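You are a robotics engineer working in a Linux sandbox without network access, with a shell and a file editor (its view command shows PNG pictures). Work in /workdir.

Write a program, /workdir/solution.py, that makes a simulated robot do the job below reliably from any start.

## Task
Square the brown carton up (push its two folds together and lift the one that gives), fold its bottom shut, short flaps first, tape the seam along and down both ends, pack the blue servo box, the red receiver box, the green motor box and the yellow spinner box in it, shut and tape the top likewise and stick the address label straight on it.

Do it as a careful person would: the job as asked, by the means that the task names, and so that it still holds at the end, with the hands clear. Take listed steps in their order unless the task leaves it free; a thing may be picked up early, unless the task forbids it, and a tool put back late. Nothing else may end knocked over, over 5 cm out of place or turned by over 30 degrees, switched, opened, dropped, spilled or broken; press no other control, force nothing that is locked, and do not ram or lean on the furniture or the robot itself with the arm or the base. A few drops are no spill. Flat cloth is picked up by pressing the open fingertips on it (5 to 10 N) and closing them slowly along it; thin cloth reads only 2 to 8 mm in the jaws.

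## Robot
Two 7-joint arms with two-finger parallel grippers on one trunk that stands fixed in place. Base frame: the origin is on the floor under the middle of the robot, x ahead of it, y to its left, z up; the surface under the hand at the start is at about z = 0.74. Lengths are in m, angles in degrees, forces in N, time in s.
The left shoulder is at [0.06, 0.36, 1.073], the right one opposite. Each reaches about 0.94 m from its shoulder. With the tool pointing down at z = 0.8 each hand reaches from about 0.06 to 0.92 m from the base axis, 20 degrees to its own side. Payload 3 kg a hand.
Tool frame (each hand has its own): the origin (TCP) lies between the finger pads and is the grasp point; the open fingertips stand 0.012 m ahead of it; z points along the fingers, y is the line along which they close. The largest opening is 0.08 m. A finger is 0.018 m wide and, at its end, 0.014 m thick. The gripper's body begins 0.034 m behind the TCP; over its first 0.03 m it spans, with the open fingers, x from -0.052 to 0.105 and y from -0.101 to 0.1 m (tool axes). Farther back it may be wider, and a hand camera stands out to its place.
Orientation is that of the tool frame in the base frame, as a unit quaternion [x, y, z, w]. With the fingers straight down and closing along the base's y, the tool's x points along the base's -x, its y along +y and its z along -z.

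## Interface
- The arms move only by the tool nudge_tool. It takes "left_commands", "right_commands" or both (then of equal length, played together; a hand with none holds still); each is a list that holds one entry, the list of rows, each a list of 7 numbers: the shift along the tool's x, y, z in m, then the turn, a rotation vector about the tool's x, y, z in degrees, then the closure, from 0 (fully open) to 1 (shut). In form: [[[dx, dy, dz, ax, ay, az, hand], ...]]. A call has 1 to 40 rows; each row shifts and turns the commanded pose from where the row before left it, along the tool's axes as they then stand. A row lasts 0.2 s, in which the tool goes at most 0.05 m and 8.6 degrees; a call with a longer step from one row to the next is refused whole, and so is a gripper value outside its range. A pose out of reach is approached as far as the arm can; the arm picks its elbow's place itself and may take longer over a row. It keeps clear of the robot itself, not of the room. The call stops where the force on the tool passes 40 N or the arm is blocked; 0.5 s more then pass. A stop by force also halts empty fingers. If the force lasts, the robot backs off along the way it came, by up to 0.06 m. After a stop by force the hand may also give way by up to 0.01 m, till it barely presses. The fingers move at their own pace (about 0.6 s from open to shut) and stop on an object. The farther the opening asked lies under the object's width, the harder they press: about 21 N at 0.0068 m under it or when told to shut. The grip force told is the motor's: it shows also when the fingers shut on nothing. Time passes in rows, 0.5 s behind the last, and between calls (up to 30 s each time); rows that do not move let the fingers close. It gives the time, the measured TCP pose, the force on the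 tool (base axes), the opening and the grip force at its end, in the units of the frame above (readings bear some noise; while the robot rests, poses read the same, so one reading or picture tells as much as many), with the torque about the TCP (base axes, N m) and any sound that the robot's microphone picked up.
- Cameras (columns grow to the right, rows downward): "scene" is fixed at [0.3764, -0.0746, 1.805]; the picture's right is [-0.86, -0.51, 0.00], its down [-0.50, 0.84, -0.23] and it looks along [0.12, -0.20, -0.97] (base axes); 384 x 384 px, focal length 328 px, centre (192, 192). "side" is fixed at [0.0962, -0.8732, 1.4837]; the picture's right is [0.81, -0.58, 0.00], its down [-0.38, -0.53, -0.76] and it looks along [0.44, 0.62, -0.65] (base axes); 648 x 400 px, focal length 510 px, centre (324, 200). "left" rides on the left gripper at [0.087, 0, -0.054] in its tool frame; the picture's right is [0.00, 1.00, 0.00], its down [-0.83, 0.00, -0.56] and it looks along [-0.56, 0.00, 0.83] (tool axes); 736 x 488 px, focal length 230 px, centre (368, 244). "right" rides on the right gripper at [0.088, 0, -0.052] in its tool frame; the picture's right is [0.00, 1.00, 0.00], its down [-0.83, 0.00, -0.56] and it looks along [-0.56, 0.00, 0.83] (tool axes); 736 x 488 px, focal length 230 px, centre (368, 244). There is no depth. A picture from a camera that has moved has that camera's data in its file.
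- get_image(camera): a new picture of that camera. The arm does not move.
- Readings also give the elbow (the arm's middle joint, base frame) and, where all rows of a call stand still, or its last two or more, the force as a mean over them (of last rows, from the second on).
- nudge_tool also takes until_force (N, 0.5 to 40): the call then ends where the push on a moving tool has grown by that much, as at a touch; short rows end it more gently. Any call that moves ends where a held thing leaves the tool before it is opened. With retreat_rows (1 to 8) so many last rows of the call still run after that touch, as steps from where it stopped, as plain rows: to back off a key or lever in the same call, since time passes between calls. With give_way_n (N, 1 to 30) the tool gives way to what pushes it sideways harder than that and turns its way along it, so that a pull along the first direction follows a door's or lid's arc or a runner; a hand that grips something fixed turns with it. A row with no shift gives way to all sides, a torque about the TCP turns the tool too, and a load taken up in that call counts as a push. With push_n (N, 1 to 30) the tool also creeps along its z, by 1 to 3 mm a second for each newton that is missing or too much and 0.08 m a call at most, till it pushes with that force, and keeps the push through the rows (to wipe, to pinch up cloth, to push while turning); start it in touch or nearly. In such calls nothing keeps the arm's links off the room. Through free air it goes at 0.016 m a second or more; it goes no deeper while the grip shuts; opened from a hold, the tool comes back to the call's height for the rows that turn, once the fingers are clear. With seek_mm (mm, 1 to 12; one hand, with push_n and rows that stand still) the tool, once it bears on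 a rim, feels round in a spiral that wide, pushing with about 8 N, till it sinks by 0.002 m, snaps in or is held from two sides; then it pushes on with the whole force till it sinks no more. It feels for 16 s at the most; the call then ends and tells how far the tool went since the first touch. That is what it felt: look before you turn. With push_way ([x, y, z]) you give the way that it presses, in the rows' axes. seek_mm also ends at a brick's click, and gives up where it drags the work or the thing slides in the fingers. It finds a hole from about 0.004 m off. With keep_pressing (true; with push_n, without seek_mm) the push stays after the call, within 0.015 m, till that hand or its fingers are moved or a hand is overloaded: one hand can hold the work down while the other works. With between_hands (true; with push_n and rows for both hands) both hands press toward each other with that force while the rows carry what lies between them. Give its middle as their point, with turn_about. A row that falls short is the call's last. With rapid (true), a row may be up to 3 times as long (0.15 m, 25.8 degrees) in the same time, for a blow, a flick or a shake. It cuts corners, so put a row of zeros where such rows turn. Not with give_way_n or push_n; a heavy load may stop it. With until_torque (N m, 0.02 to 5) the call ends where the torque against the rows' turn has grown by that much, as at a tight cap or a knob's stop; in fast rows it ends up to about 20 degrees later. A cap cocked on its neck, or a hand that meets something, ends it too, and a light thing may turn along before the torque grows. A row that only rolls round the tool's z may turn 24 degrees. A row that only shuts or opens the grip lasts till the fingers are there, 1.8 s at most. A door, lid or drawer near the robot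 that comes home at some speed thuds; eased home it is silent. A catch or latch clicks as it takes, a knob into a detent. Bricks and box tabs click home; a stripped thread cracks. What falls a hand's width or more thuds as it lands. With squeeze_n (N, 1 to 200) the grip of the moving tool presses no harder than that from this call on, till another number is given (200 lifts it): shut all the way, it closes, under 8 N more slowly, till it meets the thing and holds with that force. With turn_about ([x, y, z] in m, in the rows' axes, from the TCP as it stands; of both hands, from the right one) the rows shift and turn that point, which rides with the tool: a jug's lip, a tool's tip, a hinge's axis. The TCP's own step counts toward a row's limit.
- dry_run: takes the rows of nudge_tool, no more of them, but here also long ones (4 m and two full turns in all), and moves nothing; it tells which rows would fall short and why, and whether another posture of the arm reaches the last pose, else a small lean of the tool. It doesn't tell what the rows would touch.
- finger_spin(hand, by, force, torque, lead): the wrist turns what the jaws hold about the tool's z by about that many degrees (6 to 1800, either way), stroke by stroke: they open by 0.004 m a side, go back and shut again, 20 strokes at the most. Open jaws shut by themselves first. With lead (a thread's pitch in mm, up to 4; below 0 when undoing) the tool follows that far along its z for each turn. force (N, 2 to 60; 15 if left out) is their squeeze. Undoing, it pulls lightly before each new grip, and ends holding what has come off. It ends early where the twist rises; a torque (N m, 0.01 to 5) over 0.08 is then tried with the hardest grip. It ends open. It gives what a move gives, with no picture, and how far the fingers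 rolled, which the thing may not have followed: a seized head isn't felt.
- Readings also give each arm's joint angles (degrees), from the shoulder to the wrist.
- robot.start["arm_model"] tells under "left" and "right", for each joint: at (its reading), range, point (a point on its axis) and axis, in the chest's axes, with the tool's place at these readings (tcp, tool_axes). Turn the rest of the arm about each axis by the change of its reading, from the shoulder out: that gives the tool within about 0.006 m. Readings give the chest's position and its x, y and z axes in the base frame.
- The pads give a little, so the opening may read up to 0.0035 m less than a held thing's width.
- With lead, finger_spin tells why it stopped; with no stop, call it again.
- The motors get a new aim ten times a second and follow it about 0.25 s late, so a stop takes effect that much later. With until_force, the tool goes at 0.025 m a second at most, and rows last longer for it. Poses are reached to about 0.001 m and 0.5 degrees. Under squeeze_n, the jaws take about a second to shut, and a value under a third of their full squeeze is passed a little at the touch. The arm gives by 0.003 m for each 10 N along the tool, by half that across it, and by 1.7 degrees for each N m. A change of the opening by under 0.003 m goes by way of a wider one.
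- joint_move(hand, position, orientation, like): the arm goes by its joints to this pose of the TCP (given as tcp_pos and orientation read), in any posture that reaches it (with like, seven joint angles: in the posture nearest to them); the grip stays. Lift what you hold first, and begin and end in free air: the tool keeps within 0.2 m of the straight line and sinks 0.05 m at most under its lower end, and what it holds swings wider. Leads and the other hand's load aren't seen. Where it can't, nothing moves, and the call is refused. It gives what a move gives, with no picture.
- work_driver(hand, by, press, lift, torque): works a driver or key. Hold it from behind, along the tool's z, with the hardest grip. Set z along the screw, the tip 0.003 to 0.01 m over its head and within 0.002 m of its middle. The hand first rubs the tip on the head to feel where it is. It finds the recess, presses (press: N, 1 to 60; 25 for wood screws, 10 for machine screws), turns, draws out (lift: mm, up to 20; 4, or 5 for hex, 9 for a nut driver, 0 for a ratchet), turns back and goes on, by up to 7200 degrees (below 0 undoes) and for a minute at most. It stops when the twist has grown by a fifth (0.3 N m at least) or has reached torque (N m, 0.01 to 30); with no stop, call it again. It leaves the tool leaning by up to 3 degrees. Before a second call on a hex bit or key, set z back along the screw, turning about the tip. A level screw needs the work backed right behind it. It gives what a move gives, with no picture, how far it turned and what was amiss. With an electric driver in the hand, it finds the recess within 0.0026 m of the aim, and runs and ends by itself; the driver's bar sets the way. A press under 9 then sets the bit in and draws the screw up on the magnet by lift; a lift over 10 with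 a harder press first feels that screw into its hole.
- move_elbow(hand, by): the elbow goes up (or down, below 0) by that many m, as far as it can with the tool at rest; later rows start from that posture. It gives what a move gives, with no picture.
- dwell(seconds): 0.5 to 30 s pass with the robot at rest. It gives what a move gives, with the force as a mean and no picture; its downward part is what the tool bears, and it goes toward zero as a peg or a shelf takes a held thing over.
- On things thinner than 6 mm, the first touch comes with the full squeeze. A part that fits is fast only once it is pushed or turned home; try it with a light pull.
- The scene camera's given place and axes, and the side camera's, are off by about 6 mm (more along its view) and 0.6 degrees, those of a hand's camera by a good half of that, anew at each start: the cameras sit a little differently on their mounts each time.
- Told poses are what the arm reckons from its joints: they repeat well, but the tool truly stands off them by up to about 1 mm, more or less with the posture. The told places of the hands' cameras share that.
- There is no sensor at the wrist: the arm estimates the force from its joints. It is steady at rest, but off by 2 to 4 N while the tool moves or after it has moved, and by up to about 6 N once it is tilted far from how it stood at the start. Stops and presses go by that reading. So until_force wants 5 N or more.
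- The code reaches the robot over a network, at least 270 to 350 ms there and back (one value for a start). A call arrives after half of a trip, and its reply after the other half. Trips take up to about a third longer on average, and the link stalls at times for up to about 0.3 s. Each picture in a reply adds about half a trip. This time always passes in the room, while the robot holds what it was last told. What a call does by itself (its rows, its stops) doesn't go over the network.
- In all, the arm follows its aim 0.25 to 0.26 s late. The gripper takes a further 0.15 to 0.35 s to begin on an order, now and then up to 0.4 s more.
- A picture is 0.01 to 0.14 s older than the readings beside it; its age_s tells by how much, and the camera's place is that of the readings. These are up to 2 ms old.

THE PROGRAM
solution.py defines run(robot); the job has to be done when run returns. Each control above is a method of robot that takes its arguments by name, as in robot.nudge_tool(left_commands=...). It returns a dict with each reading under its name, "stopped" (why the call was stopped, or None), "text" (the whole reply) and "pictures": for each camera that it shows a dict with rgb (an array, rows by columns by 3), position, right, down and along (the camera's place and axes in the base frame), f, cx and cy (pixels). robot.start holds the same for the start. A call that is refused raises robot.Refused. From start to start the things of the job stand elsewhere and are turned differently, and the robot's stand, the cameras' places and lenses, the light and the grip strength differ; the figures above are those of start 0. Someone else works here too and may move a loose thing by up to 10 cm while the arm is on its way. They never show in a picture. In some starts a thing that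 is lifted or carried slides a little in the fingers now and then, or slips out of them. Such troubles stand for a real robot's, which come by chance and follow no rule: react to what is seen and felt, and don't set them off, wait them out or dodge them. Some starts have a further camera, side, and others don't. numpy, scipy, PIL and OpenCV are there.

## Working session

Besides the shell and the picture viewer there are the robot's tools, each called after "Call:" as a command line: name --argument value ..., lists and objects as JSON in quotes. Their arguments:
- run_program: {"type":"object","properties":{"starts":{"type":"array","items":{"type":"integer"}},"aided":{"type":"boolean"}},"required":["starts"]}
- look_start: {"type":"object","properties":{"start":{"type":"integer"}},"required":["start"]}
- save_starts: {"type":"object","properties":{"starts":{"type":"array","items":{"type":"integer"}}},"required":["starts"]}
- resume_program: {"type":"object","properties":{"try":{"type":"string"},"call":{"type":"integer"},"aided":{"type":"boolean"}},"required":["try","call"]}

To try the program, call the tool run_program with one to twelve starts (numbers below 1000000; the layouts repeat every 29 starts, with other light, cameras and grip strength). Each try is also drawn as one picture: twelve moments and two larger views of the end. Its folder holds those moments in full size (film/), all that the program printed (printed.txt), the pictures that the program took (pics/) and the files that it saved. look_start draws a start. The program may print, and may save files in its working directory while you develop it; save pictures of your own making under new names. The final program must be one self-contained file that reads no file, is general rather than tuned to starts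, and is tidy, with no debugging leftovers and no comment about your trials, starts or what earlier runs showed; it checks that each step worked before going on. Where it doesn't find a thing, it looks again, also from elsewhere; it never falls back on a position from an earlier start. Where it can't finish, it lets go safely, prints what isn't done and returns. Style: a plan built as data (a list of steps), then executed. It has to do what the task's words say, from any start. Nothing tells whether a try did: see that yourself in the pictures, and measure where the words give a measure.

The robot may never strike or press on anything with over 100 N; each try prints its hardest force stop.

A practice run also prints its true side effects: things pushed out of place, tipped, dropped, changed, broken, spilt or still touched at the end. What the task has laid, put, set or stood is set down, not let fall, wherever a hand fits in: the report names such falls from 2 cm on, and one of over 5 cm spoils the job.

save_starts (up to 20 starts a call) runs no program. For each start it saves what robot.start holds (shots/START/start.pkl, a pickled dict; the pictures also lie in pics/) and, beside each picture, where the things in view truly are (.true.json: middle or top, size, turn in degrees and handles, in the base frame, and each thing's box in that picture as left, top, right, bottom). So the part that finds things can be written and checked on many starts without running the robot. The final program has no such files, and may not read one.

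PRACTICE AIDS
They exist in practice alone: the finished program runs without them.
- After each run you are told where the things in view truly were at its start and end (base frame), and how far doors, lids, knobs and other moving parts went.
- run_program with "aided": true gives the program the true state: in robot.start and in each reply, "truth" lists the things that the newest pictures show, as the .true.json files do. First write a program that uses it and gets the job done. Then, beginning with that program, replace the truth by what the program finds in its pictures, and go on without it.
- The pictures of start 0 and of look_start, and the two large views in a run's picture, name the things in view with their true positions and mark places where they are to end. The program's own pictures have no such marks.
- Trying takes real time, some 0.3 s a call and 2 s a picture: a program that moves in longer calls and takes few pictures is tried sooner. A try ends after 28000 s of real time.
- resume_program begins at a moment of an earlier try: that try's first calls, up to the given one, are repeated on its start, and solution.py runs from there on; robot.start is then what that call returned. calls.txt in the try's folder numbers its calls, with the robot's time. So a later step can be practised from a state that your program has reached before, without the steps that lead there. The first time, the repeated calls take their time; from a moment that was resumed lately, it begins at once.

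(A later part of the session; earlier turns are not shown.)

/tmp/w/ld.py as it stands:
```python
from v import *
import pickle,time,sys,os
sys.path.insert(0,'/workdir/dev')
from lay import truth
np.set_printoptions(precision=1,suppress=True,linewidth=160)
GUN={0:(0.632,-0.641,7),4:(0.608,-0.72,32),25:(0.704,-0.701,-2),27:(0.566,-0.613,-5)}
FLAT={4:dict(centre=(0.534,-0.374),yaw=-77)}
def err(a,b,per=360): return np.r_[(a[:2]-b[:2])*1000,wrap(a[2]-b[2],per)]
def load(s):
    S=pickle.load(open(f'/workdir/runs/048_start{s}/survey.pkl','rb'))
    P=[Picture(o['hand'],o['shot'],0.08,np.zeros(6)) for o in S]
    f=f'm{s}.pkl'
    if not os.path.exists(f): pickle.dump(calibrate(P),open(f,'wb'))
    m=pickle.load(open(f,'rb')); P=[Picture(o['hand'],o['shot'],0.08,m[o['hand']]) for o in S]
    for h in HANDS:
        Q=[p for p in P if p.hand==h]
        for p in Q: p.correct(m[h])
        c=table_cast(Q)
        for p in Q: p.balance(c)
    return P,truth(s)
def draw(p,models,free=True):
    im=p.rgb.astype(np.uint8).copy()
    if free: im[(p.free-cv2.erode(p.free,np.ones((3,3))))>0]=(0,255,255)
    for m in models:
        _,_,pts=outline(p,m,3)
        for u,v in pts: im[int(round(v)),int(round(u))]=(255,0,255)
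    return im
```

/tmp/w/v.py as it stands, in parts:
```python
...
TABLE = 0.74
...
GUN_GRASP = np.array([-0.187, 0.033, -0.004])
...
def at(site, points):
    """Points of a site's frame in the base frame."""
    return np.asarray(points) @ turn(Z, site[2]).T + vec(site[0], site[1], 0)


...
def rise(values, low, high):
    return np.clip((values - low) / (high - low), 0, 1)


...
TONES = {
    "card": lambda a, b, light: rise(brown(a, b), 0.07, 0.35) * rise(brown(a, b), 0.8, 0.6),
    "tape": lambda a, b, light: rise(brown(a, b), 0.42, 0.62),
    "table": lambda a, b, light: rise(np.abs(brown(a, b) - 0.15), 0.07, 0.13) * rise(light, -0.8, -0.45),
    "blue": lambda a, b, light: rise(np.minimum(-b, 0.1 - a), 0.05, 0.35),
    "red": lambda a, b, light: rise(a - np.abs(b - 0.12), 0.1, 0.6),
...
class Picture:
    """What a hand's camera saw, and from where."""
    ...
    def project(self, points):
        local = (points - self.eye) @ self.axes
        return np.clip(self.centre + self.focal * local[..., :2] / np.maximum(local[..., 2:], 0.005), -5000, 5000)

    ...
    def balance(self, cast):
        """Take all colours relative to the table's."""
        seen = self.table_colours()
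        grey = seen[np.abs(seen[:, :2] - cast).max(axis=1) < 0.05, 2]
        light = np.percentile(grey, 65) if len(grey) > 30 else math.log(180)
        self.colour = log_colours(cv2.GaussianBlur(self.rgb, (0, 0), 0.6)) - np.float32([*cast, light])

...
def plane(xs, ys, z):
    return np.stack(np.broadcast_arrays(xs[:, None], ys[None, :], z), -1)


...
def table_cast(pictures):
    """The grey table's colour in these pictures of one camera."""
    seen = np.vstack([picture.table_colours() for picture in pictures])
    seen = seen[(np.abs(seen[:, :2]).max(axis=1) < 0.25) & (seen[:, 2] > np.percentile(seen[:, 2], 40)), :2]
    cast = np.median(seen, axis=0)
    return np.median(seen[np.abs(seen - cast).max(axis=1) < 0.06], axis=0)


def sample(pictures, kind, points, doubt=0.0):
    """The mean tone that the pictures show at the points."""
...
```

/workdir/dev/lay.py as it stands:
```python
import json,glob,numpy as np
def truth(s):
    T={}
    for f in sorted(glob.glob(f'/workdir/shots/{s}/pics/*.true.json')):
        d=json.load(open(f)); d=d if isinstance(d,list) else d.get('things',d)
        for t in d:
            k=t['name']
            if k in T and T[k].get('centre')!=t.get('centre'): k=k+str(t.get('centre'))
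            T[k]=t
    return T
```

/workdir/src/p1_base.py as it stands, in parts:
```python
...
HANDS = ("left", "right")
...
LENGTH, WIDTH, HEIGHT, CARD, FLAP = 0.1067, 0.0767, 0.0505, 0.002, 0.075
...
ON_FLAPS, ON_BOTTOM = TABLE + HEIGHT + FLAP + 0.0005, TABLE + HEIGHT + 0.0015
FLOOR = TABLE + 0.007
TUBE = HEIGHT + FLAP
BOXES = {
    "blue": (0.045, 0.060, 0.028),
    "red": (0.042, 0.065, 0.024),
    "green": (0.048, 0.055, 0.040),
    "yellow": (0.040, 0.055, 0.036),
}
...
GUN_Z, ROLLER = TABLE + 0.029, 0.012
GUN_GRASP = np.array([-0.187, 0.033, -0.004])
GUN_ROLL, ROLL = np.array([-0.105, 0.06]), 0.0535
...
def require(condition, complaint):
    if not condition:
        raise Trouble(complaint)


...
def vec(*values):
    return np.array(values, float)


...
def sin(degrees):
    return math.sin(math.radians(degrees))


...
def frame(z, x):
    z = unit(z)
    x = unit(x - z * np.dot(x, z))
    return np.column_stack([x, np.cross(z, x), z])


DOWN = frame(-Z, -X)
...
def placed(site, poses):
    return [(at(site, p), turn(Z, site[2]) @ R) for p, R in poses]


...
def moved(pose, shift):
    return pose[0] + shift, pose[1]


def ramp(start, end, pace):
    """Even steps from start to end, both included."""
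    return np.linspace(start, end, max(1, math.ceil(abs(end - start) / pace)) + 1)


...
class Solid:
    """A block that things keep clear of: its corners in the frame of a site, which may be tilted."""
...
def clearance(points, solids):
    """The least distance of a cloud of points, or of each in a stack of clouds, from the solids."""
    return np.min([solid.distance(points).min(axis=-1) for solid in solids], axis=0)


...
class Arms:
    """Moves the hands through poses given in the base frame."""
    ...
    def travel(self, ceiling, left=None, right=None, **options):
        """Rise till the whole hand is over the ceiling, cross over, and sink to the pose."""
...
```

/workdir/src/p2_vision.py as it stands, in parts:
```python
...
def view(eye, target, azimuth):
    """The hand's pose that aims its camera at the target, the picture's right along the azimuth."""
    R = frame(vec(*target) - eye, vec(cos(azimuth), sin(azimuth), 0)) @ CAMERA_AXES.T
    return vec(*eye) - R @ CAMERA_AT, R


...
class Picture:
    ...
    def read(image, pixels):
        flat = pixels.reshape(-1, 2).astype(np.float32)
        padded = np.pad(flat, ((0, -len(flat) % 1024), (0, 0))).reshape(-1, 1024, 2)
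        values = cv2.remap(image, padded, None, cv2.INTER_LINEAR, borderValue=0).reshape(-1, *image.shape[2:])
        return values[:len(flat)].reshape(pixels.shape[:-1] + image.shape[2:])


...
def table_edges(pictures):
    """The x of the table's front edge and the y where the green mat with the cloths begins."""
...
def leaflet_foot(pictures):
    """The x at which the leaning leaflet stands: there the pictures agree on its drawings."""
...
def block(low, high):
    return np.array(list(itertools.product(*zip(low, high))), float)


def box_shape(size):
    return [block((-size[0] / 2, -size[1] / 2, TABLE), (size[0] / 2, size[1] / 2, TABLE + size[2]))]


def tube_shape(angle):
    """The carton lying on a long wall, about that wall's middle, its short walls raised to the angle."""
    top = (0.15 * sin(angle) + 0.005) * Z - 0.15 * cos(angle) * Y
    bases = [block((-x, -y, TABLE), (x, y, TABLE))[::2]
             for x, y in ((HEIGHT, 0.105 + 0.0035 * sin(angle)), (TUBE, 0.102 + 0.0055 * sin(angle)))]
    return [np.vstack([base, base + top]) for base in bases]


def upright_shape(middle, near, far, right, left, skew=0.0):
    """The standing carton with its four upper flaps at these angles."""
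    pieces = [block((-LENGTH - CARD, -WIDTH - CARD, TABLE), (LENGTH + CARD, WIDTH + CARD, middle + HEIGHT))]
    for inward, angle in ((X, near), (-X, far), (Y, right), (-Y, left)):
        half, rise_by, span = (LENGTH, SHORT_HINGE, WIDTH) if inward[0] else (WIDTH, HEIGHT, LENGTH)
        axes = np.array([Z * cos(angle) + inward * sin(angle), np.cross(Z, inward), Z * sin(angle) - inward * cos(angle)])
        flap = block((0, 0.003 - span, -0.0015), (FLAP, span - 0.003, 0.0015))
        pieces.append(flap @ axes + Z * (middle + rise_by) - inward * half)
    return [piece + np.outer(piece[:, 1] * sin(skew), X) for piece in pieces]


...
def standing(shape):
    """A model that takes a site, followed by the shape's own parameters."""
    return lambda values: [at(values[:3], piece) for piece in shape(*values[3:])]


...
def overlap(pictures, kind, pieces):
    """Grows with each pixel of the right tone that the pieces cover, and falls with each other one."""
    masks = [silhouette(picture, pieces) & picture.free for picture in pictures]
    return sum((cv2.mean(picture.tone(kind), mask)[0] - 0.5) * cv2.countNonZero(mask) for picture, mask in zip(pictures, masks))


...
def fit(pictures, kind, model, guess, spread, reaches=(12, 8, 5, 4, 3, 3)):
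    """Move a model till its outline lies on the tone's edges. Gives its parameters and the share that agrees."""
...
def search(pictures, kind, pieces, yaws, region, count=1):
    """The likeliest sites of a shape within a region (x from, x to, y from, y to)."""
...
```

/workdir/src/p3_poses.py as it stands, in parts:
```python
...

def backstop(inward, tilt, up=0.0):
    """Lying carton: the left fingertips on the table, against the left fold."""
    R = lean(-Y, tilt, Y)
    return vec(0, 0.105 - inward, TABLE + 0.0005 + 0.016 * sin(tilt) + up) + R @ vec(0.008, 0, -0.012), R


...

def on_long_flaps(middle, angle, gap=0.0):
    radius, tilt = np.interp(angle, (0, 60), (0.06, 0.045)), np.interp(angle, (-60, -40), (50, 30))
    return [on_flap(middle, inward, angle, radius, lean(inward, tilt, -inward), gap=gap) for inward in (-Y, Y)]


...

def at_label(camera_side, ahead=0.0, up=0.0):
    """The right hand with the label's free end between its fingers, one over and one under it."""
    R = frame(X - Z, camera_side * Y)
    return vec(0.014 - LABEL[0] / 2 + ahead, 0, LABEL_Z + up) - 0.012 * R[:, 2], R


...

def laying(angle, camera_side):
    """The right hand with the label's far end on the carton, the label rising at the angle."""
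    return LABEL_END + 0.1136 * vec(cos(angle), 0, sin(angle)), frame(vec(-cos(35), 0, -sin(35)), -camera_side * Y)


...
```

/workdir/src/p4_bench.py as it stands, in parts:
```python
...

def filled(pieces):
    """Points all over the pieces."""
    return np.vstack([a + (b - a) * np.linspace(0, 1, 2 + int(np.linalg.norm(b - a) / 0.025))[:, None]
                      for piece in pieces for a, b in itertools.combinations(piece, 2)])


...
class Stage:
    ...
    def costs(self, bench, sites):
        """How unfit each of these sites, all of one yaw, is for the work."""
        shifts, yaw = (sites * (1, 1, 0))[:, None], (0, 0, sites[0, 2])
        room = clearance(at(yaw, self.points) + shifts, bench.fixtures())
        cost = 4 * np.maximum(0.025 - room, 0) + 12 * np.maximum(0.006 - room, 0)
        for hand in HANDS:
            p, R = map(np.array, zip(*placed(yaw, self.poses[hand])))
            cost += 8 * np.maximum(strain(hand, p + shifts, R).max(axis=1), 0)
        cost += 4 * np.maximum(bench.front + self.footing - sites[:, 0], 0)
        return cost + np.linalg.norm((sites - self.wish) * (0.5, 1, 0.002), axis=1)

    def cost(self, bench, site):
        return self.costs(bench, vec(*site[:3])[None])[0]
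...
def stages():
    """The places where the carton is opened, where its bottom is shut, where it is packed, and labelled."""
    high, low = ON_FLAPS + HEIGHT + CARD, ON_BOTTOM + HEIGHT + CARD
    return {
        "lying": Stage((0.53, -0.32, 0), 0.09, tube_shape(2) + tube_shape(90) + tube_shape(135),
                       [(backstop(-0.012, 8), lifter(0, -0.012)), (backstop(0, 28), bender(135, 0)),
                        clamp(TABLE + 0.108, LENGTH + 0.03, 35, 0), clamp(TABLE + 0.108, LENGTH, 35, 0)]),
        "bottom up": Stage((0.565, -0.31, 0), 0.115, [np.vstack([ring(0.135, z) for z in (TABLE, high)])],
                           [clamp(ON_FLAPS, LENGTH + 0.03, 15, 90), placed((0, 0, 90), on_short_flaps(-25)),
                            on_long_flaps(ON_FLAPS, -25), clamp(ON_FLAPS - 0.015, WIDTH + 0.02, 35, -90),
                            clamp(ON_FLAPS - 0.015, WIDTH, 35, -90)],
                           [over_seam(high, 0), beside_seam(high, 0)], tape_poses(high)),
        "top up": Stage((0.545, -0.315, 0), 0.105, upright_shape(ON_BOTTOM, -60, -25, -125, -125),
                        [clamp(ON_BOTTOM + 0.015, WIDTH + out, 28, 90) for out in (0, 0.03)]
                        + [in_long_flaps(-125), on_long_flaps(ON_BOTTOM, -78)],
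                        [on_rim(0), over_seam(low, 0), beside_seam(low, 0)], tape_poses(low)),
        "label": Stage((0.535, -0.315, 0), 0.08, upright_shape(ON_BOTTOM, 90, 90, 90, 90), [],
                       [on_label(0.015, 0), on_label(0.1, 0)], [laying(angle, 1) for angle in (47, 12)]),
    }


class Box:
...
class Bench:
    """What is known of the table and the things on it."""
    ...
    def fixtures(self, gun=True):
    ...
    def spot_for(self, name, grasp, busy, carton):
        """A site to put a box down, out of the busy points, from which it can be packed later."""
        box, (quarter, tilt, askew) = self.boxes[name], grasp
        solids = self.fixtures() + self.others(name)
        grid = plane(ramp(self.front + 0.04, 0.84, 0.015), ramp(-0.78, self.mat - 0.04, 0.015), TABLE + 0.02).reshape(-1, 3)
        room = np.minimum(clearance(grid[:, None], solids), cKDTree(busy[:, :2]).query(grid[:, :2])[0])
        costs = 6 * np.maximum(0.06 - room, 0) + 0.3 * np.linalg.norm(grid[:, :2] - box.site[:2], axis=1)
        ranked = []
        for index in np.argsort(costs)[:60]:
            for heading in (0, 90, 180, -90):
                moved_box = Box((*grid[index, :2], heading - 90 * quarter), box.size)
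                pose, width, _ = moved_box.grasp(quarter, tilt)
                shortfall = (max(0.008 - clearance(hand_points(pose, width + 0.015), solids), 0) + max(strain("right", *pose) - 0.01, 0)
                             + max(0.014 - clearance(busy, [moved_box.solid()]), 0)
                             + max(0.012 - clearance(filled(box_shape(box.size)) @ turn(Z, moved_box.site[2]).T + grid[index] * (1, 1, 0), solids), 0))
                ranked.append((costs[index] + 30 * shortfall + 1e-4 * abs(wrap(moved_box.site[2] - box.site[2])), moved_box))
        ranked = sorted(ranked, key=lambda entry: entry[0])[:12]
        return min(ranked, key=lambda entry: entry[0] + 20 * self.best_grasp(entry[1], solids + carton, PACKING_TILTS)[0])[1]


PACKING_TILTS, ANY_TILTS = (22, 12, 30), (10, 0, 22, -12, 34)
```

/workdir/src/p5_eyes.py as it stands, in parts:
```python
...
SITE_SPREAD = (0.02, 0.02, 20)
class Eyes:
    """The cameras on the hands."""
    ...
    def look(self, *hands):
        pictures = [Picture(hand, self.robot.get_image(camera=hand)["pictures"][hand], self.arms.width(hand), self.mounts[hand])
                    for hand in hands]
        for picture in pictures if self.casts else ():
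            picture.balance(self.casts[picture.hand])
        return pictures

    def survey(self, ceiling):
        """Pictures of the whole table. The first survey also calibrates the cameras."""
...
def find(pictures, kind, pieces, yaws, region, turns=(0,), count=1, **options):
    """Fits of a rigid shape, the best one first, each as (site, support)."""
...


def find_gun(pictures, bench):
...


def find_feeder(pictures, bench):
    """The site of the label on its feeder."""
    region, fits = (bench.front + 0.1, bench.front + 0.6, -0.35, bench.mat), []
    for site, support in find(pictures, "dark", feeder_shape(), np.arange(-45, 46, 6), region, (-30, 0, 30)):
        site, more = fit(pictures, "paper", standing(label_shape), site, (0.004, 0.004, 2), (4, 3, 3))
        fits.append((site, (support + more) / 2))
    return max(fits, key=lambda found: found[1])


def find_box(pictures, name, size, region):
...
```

View /tmp/a.png

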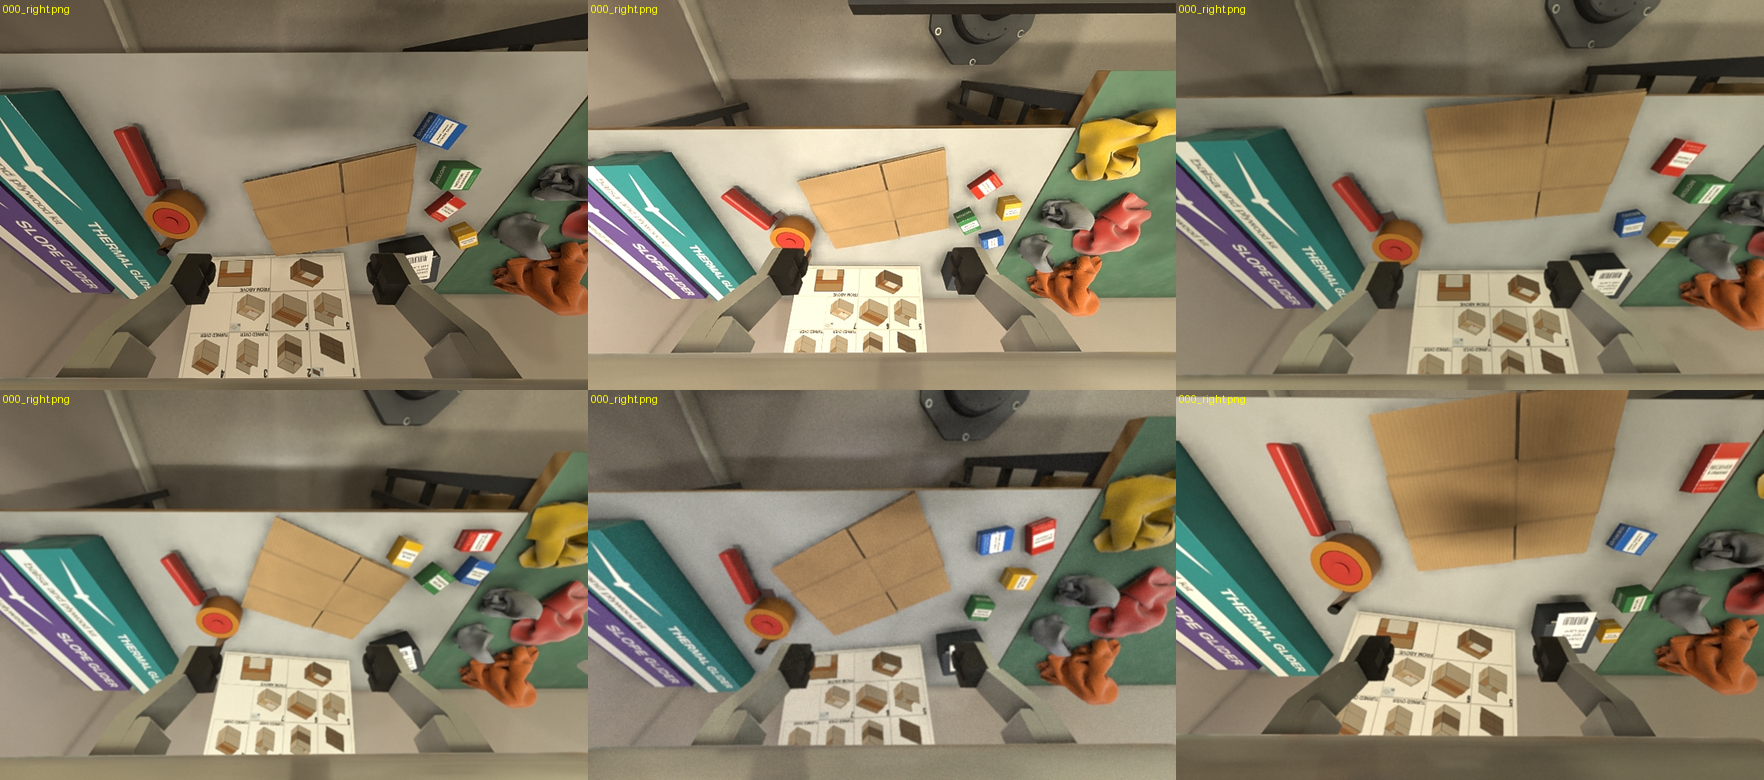

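```bash
cd /tmp/w; python3 - <<'E'
from ld import *
A=pickle.load(open('all29.pkl','rb'))
TONES['teal']=lambda a,b,l: rise(-a,0.4,0.7)*rise(np.abs(b),0.25,0.15)
for s in range(29):
    S=pickle.load(open(f'/workdir/shots/{s}/start.pkl','rb'))
    p=Picture('right',S['pictures']['right'],0.08,np.zeros(6)); p.balance(table_cast([p])); a=A[s]
    xs=np.arange(a['front']+0.1,a['front']+0.4,0.01); ys=np.arange(-1.2,-0.6,0.002)
    m=sample([p],'teal',plane(xs,ys,TABLE)); e=[ys[np.nonzero(r>0.5)[0].max()] for r in m if (r>0.5).any()]
    g=at(a['gun'],GUN_GRASP)
    print(s,'edge %.3f %.3f'%(e[0],e[-1]) if e else None,'mat %.2f'%a['mat'],'gun',np.round(a['gun'],2).tolist(),'grasp y %.3f gap %.3f'%(g[1],g[1]-np.median(e)))
E
```

```text
0 edge -0.814 -0.808 mat 0.07 gun [0.79, -0.67, 7.21] grasp y -0.661 gap 0.149
1 edge -0.820 -0.816 mat 0.07 gun [0.73, -0.69, 9.19] grasp y -0.688 gap 0.130
2 edge -0.870 -0.894 mat 0.02 gun [0.73, -0.74, -0.4] grasp y -0.706 gap 0.164
3 edge -0.920 -0.936 mat -0.02 gun [0.71, -0.87, -11.17] grasp y -0.802 gap 0.116
4 edge -0.926 -0.918 mat -0.03 gun [0.76, -0.69, 30.81] grasp y -0.761 gap 0.161
5 edge -0.822 -0.818 mat 0.07 gun [0.81, -0.67, -0.77] grasp y -0.630 gap 0.192
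6 edge -0.830 -0.828 mat 0.07 gun [0.75, -0.72, -7.1] grasp y -0.662 gap 0.168
7 edge -0.822 -0.822 mat 0.07 gun [0.87, -0.67, 14.16] grasp y -0.680 gap 0.142
8 edge -0.872 -0.904 mat 0.02 gun [0.79, -0.74, 15.56] grasp y -0.759 gap 0.111
9 edge -0.810 -0.822 mat 0.08 gun [0.82, -0.65, 6.16] grasp y -0.640 gap 0.166
10 edge -0.822 -0.816 mat 0.07 gun [0.73, -0.69, 10.0] grasp y -0.685 gap 0.133
11 edge -0.912 -0.902 mat -0.03 gun [0.83, -0.74, 21.64] grasp y -0.776 gap 0.130
12 edge -0.930 -0.928 mat -0.03 gun [0.83, -0.73, 17.33] grasp y -0.752 gap 0.178
13 edge -0.820 -0.820 mat 0.08 gun [0.75, -0.64, 20.49] grasp y -0.672 gap 0.148
14 edge -0.812 -0.844 mat 0.07 gun [0.69, -0.76, -1.32] grasp y -0.718 gap 0.094
15 edge -0.820 -0.816 mat 0.07 gun [0.7, -0.74, -13.0] grasp y -0.664 gap 0.152
16 edge -0.832 -0.824 mat 0.07 gun [0.8, -0.66, 7.7] grasp y -0.653 gap 0.175
17 edge -0.870 -0.862 mat 0.02 gun [0.75, -0.75, -3.04] grasp y -0.707 gap 0.159
18 edge -0.818 -0.810 mat 0.07 gun [0.74, -0.69, -0.34] grasp y -0.657 gap 0.157
19 edge -0.818 -0.812 mat 0.07 gun [0.8, -0.74, 3.66] grasp y -0.722 gap 0.096
20 edge -0.820 -0.816 mat 0.07 gun [0.77, -0.69, 9.71] grasp y -0.686 gap 0.132
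21 edge -0.820 -0.818 mat 0.08 gun [0.77, -0.69, 10.31] grasp y -0.692 gap 0.128
22 edge -0.820 -0.812 mat 0.06 gun [0.69, -0.67, -0.82] grasp y -0.639 gap 0.177
23 edge -0.814 -0.810 mat 0.06 gun [0.73, -0.69, 8.36] grasp y -0.681 gap 0.131
24 edge -0.818 -0.814 mat 0.06 gun [0.71, -0.74, 0.67] grasp y -0.708 gap 0.110
25 edge -0.826 -0.820 mat 0.08 gun [0.84, -0.76, -2.0] grasp y -0.717 gap 0.105
26 edge -0.818 -0.812 mat 0.06 gun [0.72, -0.69, 10.73] grasp y -0.689 gap 0.125
27 edge -0.800 -0.796 mat 0.07 gun [0.71, -0.66, -0.92] grasp y -0.623 gap 0.175
28 edge -0.808 -0.802 mat 0.07 gun [0.83, -0.68, 9.54] grasp y -0.675 gap 0.129
```

```bash
cd /tmp/w; python3 - <<'E'
from ld import *
P,T=load(25); ims=[]
for p in (P[3],P[5]):
    im=p.rgb.astype(np.uint8).copy()
    for h,c in ((0,(255,0,0)),(0.04,(255,255,0)),(0.06,(0,255,0)),(0.08,(0,0,255))):
        q=p.project(np.array([(x,-0.825,TABLE+h) for x in np.arange(0.5,0.95,0.01)]))
        for u,v in q:
            if 0<=u<736 and 0<=v<488: cv2.circle(im,(int(u),int(v)),1,c,-1)
    ims.append(im)
cv2.imwrite('/tmp/a.png',np.hstack(ims)[...,::-1])
E
```

```text
(no output)
```

View /tmp/a.png

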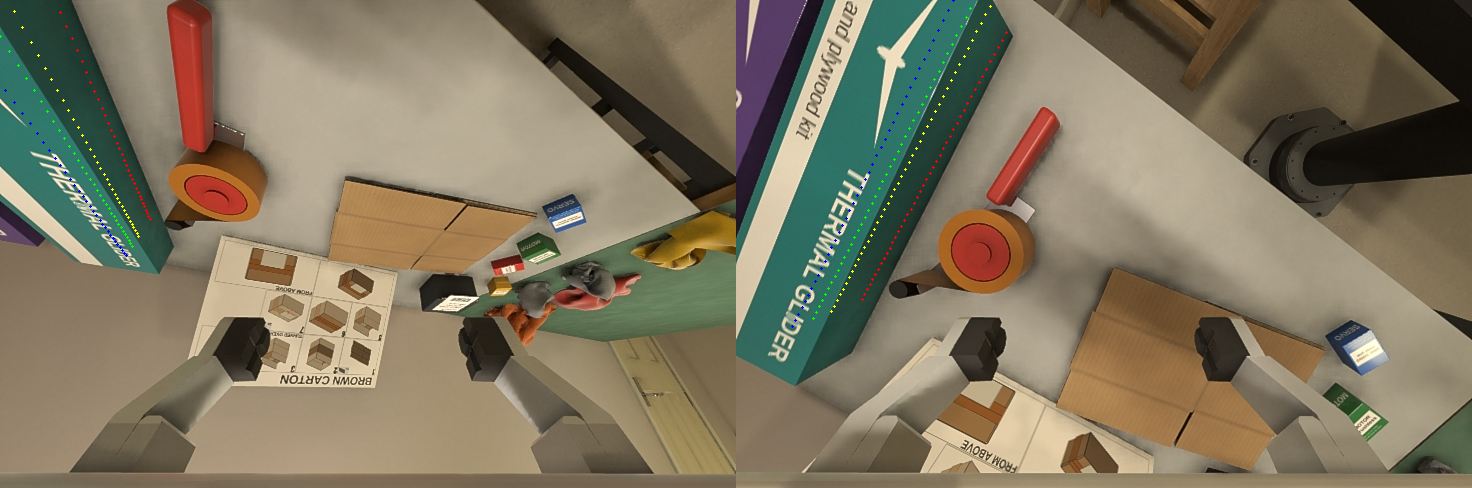

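```bash
cd /workdir/src; python3 - <<'E'
import re
def sub(f,a,b):
    s=open(f).read(); assert a in s,(f,a); open(f,'w').write(s.replace(a,b))
sub('p1_base.py','GUN_GRASP = np.array([-0.187, 0.033, -0.004])','GUN_GRASP = np.array([-0.187, 0.033, 0.002])')
sub('p2_vision.py','''def box_shape(size):
    return [block((-size[0] / 2, -size[1] / 2, TABLE), (size[0] / 2, size[1] / 2, TABLE + size[2]))]''','''def box_shape(size, base=TABLE):
    return [block((-size[0] / 2, -size[1] / 2, base), (size[0] / 2, size[1] / 2, base + size[2]))]''')
sub('p2_vision.py','''def upright_shape(middle, near, far, right, left, skew=0.0):''','''def upright_shape(middle, near, far, right, left):''')
sub('p2_vision.py','''    return [piece + np.outer(piece[:, 1] * sin(skew), X) for piece in pieces]''','''    return pieces''')
sub('p5_eyes.py','region, (-30, 0, 30)):','region, (-30, 0, 30), 3):')
sub('p3_poses.py','''def backstop(''','''def on_flat(up):
    """Flat carton: the open right fingertips on its middle."""
    return vec(0, -0.075, TABLE + 0.02 + up), DOWN


def backstop(''')
sub('p3_poses.py','''def on_long_flaps(''','''def pinching(up):
    """Bottom up, the length across the robot: the right fingers astride the near long flap."""
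    return vec(0, WIDTH, ON_FLAPS + TUBE - 0.0175 + up), DOWN


def on_long_flaps(''')
sub('p3_poses.py','''def at_label(camera_side, ahead=0.0, up=0.0):''','''def at_label(ahead=0.0, up=0.0):''')
sub('p3_poses.py','R = frame(X - Z, camera_side * Y)','R = frame(X - Z, -Y)')
sub('p3_poses.py','def laying(angle, camera_side):','def laying(angle):')
sub('p3_poses.py','-camera_side * Y)','Y)')
sub('p4_bench.py','[laying(angle, 1) for angle in (47, 12)]','[laying(angle) for angle in (47, 12)]')
sub('p4_bench.py','ramp(-0.78, self.mat - 0.04, 0.015)','ramp(self.mat - 0.78, self.mat - 0.04, 0.015)')
sub('p4_bench.py','''        cost += 4 * np.maximum(bench.front + self.footing - sites[:, 0], 0)
''','''        cost += 4 * np.maximum(bench.front + self.footing - sites[:, 0], 0)
        for box in bench.boxes.values():
            cost += 0.012 * (clearance(points, [box.solid()]) < ELBOW_ROOM)
''')
sub('p4_bench.py','''        room = clearance(at(yaw, self.points) + shifts, bench.fixtures())
''','''        points = at(yaw, self.points) + shifts
        room = clearance(points, bench.fixtures())
''')
sub('p4_bench.py','''def filled(pieces):''','''ELBOW_ROOM = 0.012
PACKING_TILTS, ANY_TILTS = (22, 12, 30), (10, 0, 22, -12, 34)


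def filled(pieces):''')
sub('p4_bench.py','''

PACKING_TILTS, ANY_TILTS = (22, 12, 30), (10, 0, 22, -12, 34)
''','\n@@',) if False else None
s=open('p4_bench.py').read(); s=s[:s.rindex('\n\nPACKING_TILTS')]; open('p4_bench.py','w').write(s)
E
tail -3 p4_bench.py
cat >> p5_eyes.py <<'E'


class Carton:
    """Where the carton is and how it stands: lying (middle None) with its wall's angle, or upright with its flaps'."""

    def __init__(self, site, middle, angles):
        self.site, self.middle, self.angles = vec(*site), middle, vec(*angles)

    def shape(self, *angles):
        return tube_shape(*angles) if self.middle is None else upright_shape(self.middle, *angles)

    def corners(self):
        return at(self.site, np.vstack(self.shape(*self.angles)))

    def solid(self):
        corners = np.vstack(self.shape(*self.angles))
        return Solid(self.site, corners.min(axis=0), corners.max(axis=0))

    def refit(self, pictures, site):
        """The carton as the pictures show it near a site, and the share of its outline that agrees."""
        model, count = standing(self.shape), len(self.angles)
        choices = np.arange(2, 120, 8) if self.middle is None else np.arange(-110, 91, 10)
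        values, support = fit(pictures, "card", model, vec(*site, *self.angles), SITE_SPREAD + (5,) * count)
        for index in range(3, 3 + count):
            trials = [np.where(np.arange(len(values)) == index, angle, values) for angle in (values[index], *choices)]
            values = max(trials, key=lambda trial: overlap(pictures, "card", model(trial)) - 2 * abs(trial - values).sum())
        values, support = fit(pictures, "card", model, values, SITE_SPREAD + (10,) * count)
        return Carton(values[:3], self.middle, values[3:]), support

    def seek(self, pictures, reach=0.14):
        """The same, if it may have been moved."""
        found = self.refit(pictures, self.site)
        if found[1] < 0.6:
            x, y, yaw = self.site
            site = search(pictures, "card", self.shape(*self.angles), yaw + np.arange(-42, 43, 6), (x - reach, x + reach, y - reach, y + reach))[0]
            found = max(found, self.refit(pictures, site), key=lambda entry: entry[1])
        return found
E
cat > p6_job.py <<'E'


# ---------------------------------------------------------------- the job

PARK = {"left": (vec(0.35, 0.35, 1.1), DOWN), "right": (vec(0.45, -0.62, 1.1), DOWN)}


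class Job:
    def __init__(self, robot):
        self.arms = Arms(robot)
        self.eyes = Eyes(robot, self.arms)
        self.stages, self.sites = stages(), {}
        self.bench = self.carton = None
        self.stacks, self.packed = {1: FLOOR, -1: FLOOR}, []

    # ---- getting about, and looking

    def ceiling(self):
        """The height at which a hand passes over everything."""
        return max(TABLE + 0.115, self.carton.corners()[:, 2].max() + 0.03) if self.carton else TABLE + 0.16

    def reach(self, site, left=None, right=None, opening=0.0):
        """Take the hands, over everything, to poses of a site's frame. A hand without a pose gets out of the way."""
        goals = {hand: placed(site, [pose])[0] if pose else PARK[hand] for hand, pose in zip(HANDS, (left, right))}
        self.arms.opening.update({hand: opening for hand, pose in zip(HANDS, (left, right)) if pose})
        self.arms.travel(self.ceiling(), **goals)

    def closer_look(self, site):
        hand = "left" if site[1] > -0.25 else "right"
        pictures = []
        for side in (-1, 1):
            pose = view((-0.13, 0.09 * side, max(self.ceiling() + 0.1, TABLE + 0.26)), (0, 0, TABLE), 90 - 35 * side)
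            self.reach((*site[:2], 0), **{hand: pose}, opening=0.08)
            pictures += self.eyes.look(hand)
        return pictures

    def locate(self, name, finder, pictures):
        site, support = finder(pictures)
        if support < 0.55:
            site, support = finder(pictures + self.closer_look(site))
        require(support > 0.4, f"the {name} isn't found")
        return site

    def take_stock(self):
        """Find everything that is still on the table."""
        pictures = self.eyes.survey(self.ceiling())
        bench = self.bench = self.bench or Bench(*table_edges(pictures), leaflet_foot(pictures))
        region = (bench.front, bench.front + 0.52, bench.mat - 0.8, bench.mat - 0.015)
        if self.carton is None:
            site = self.locate("carton", lambda seen: find(seen, "card", tube_shape(2), np.arange(-90, 90, 6), region)[0], pictures)
            self.carton = Carton(site, None, [2])
        bench.gun = self.locate("tape gun", lambda seen: find_gun(seen, bench), pictures)
        if bench.feeder is None:
            bench.feeder = self.locate("label", lambda seen: find_feeder(seen, bench), pictures)
        for name, size in BOXES.items():
            if name not in self.packed:
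                bench.boxes[name] = Box(self.locate(f"{name} box", lambda seen: find_box(seen, name, size, region), pictures), size)

    def see_carton(self):
        """Look at the carton from two sides and take its site and angles from the pictures."""
        corners, pictures = self.carton.corners(), []
        middle, top = (corners.min(axis=0) + corners.max(axis=0)) / 2, corners[:, 2].max()
        for along, across, above in ((0.08, 0.2, 0.17), (-0.05, 0.22, 0.26)):
            heading = math.degrees(math.atan2(-across, along))
            views = [view((-along * side, across * side, max(top, TABLE + 0.1) + above), (0, 0, (TABLE + top) / 2), heading + 90 * (2 - side) - 90 * (side + 1) / 2 * 0 - 90 * (1 - side) / 2 * 0)
                     for side in (1, -1)]
            self.reach((*middle[:2], 0), *views, opening=0.08)
            pictures += self.eyes.look(*HANDS)
            carton, support = self.carton.seek(pictures)
            if support > 0.5:
                break
        require(support > 0.35, "the carton isn't found")
        self.carton = carton
        return carton
E
```

```text
                ranked.append((costs[index] + 30 * shortfall + 1e-4 * abs(wrap(moved_box.site[2] - box.site[2])), moved_box))
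        ranked = sorted(ranked, key=lambda entry: entry[0])[:12]
        return min(ranked, key=lambda entry: entry[0] + 20 * self.best_grasp(entry[1], solids + carton, PACKING_TILTS)[0])[1]
```

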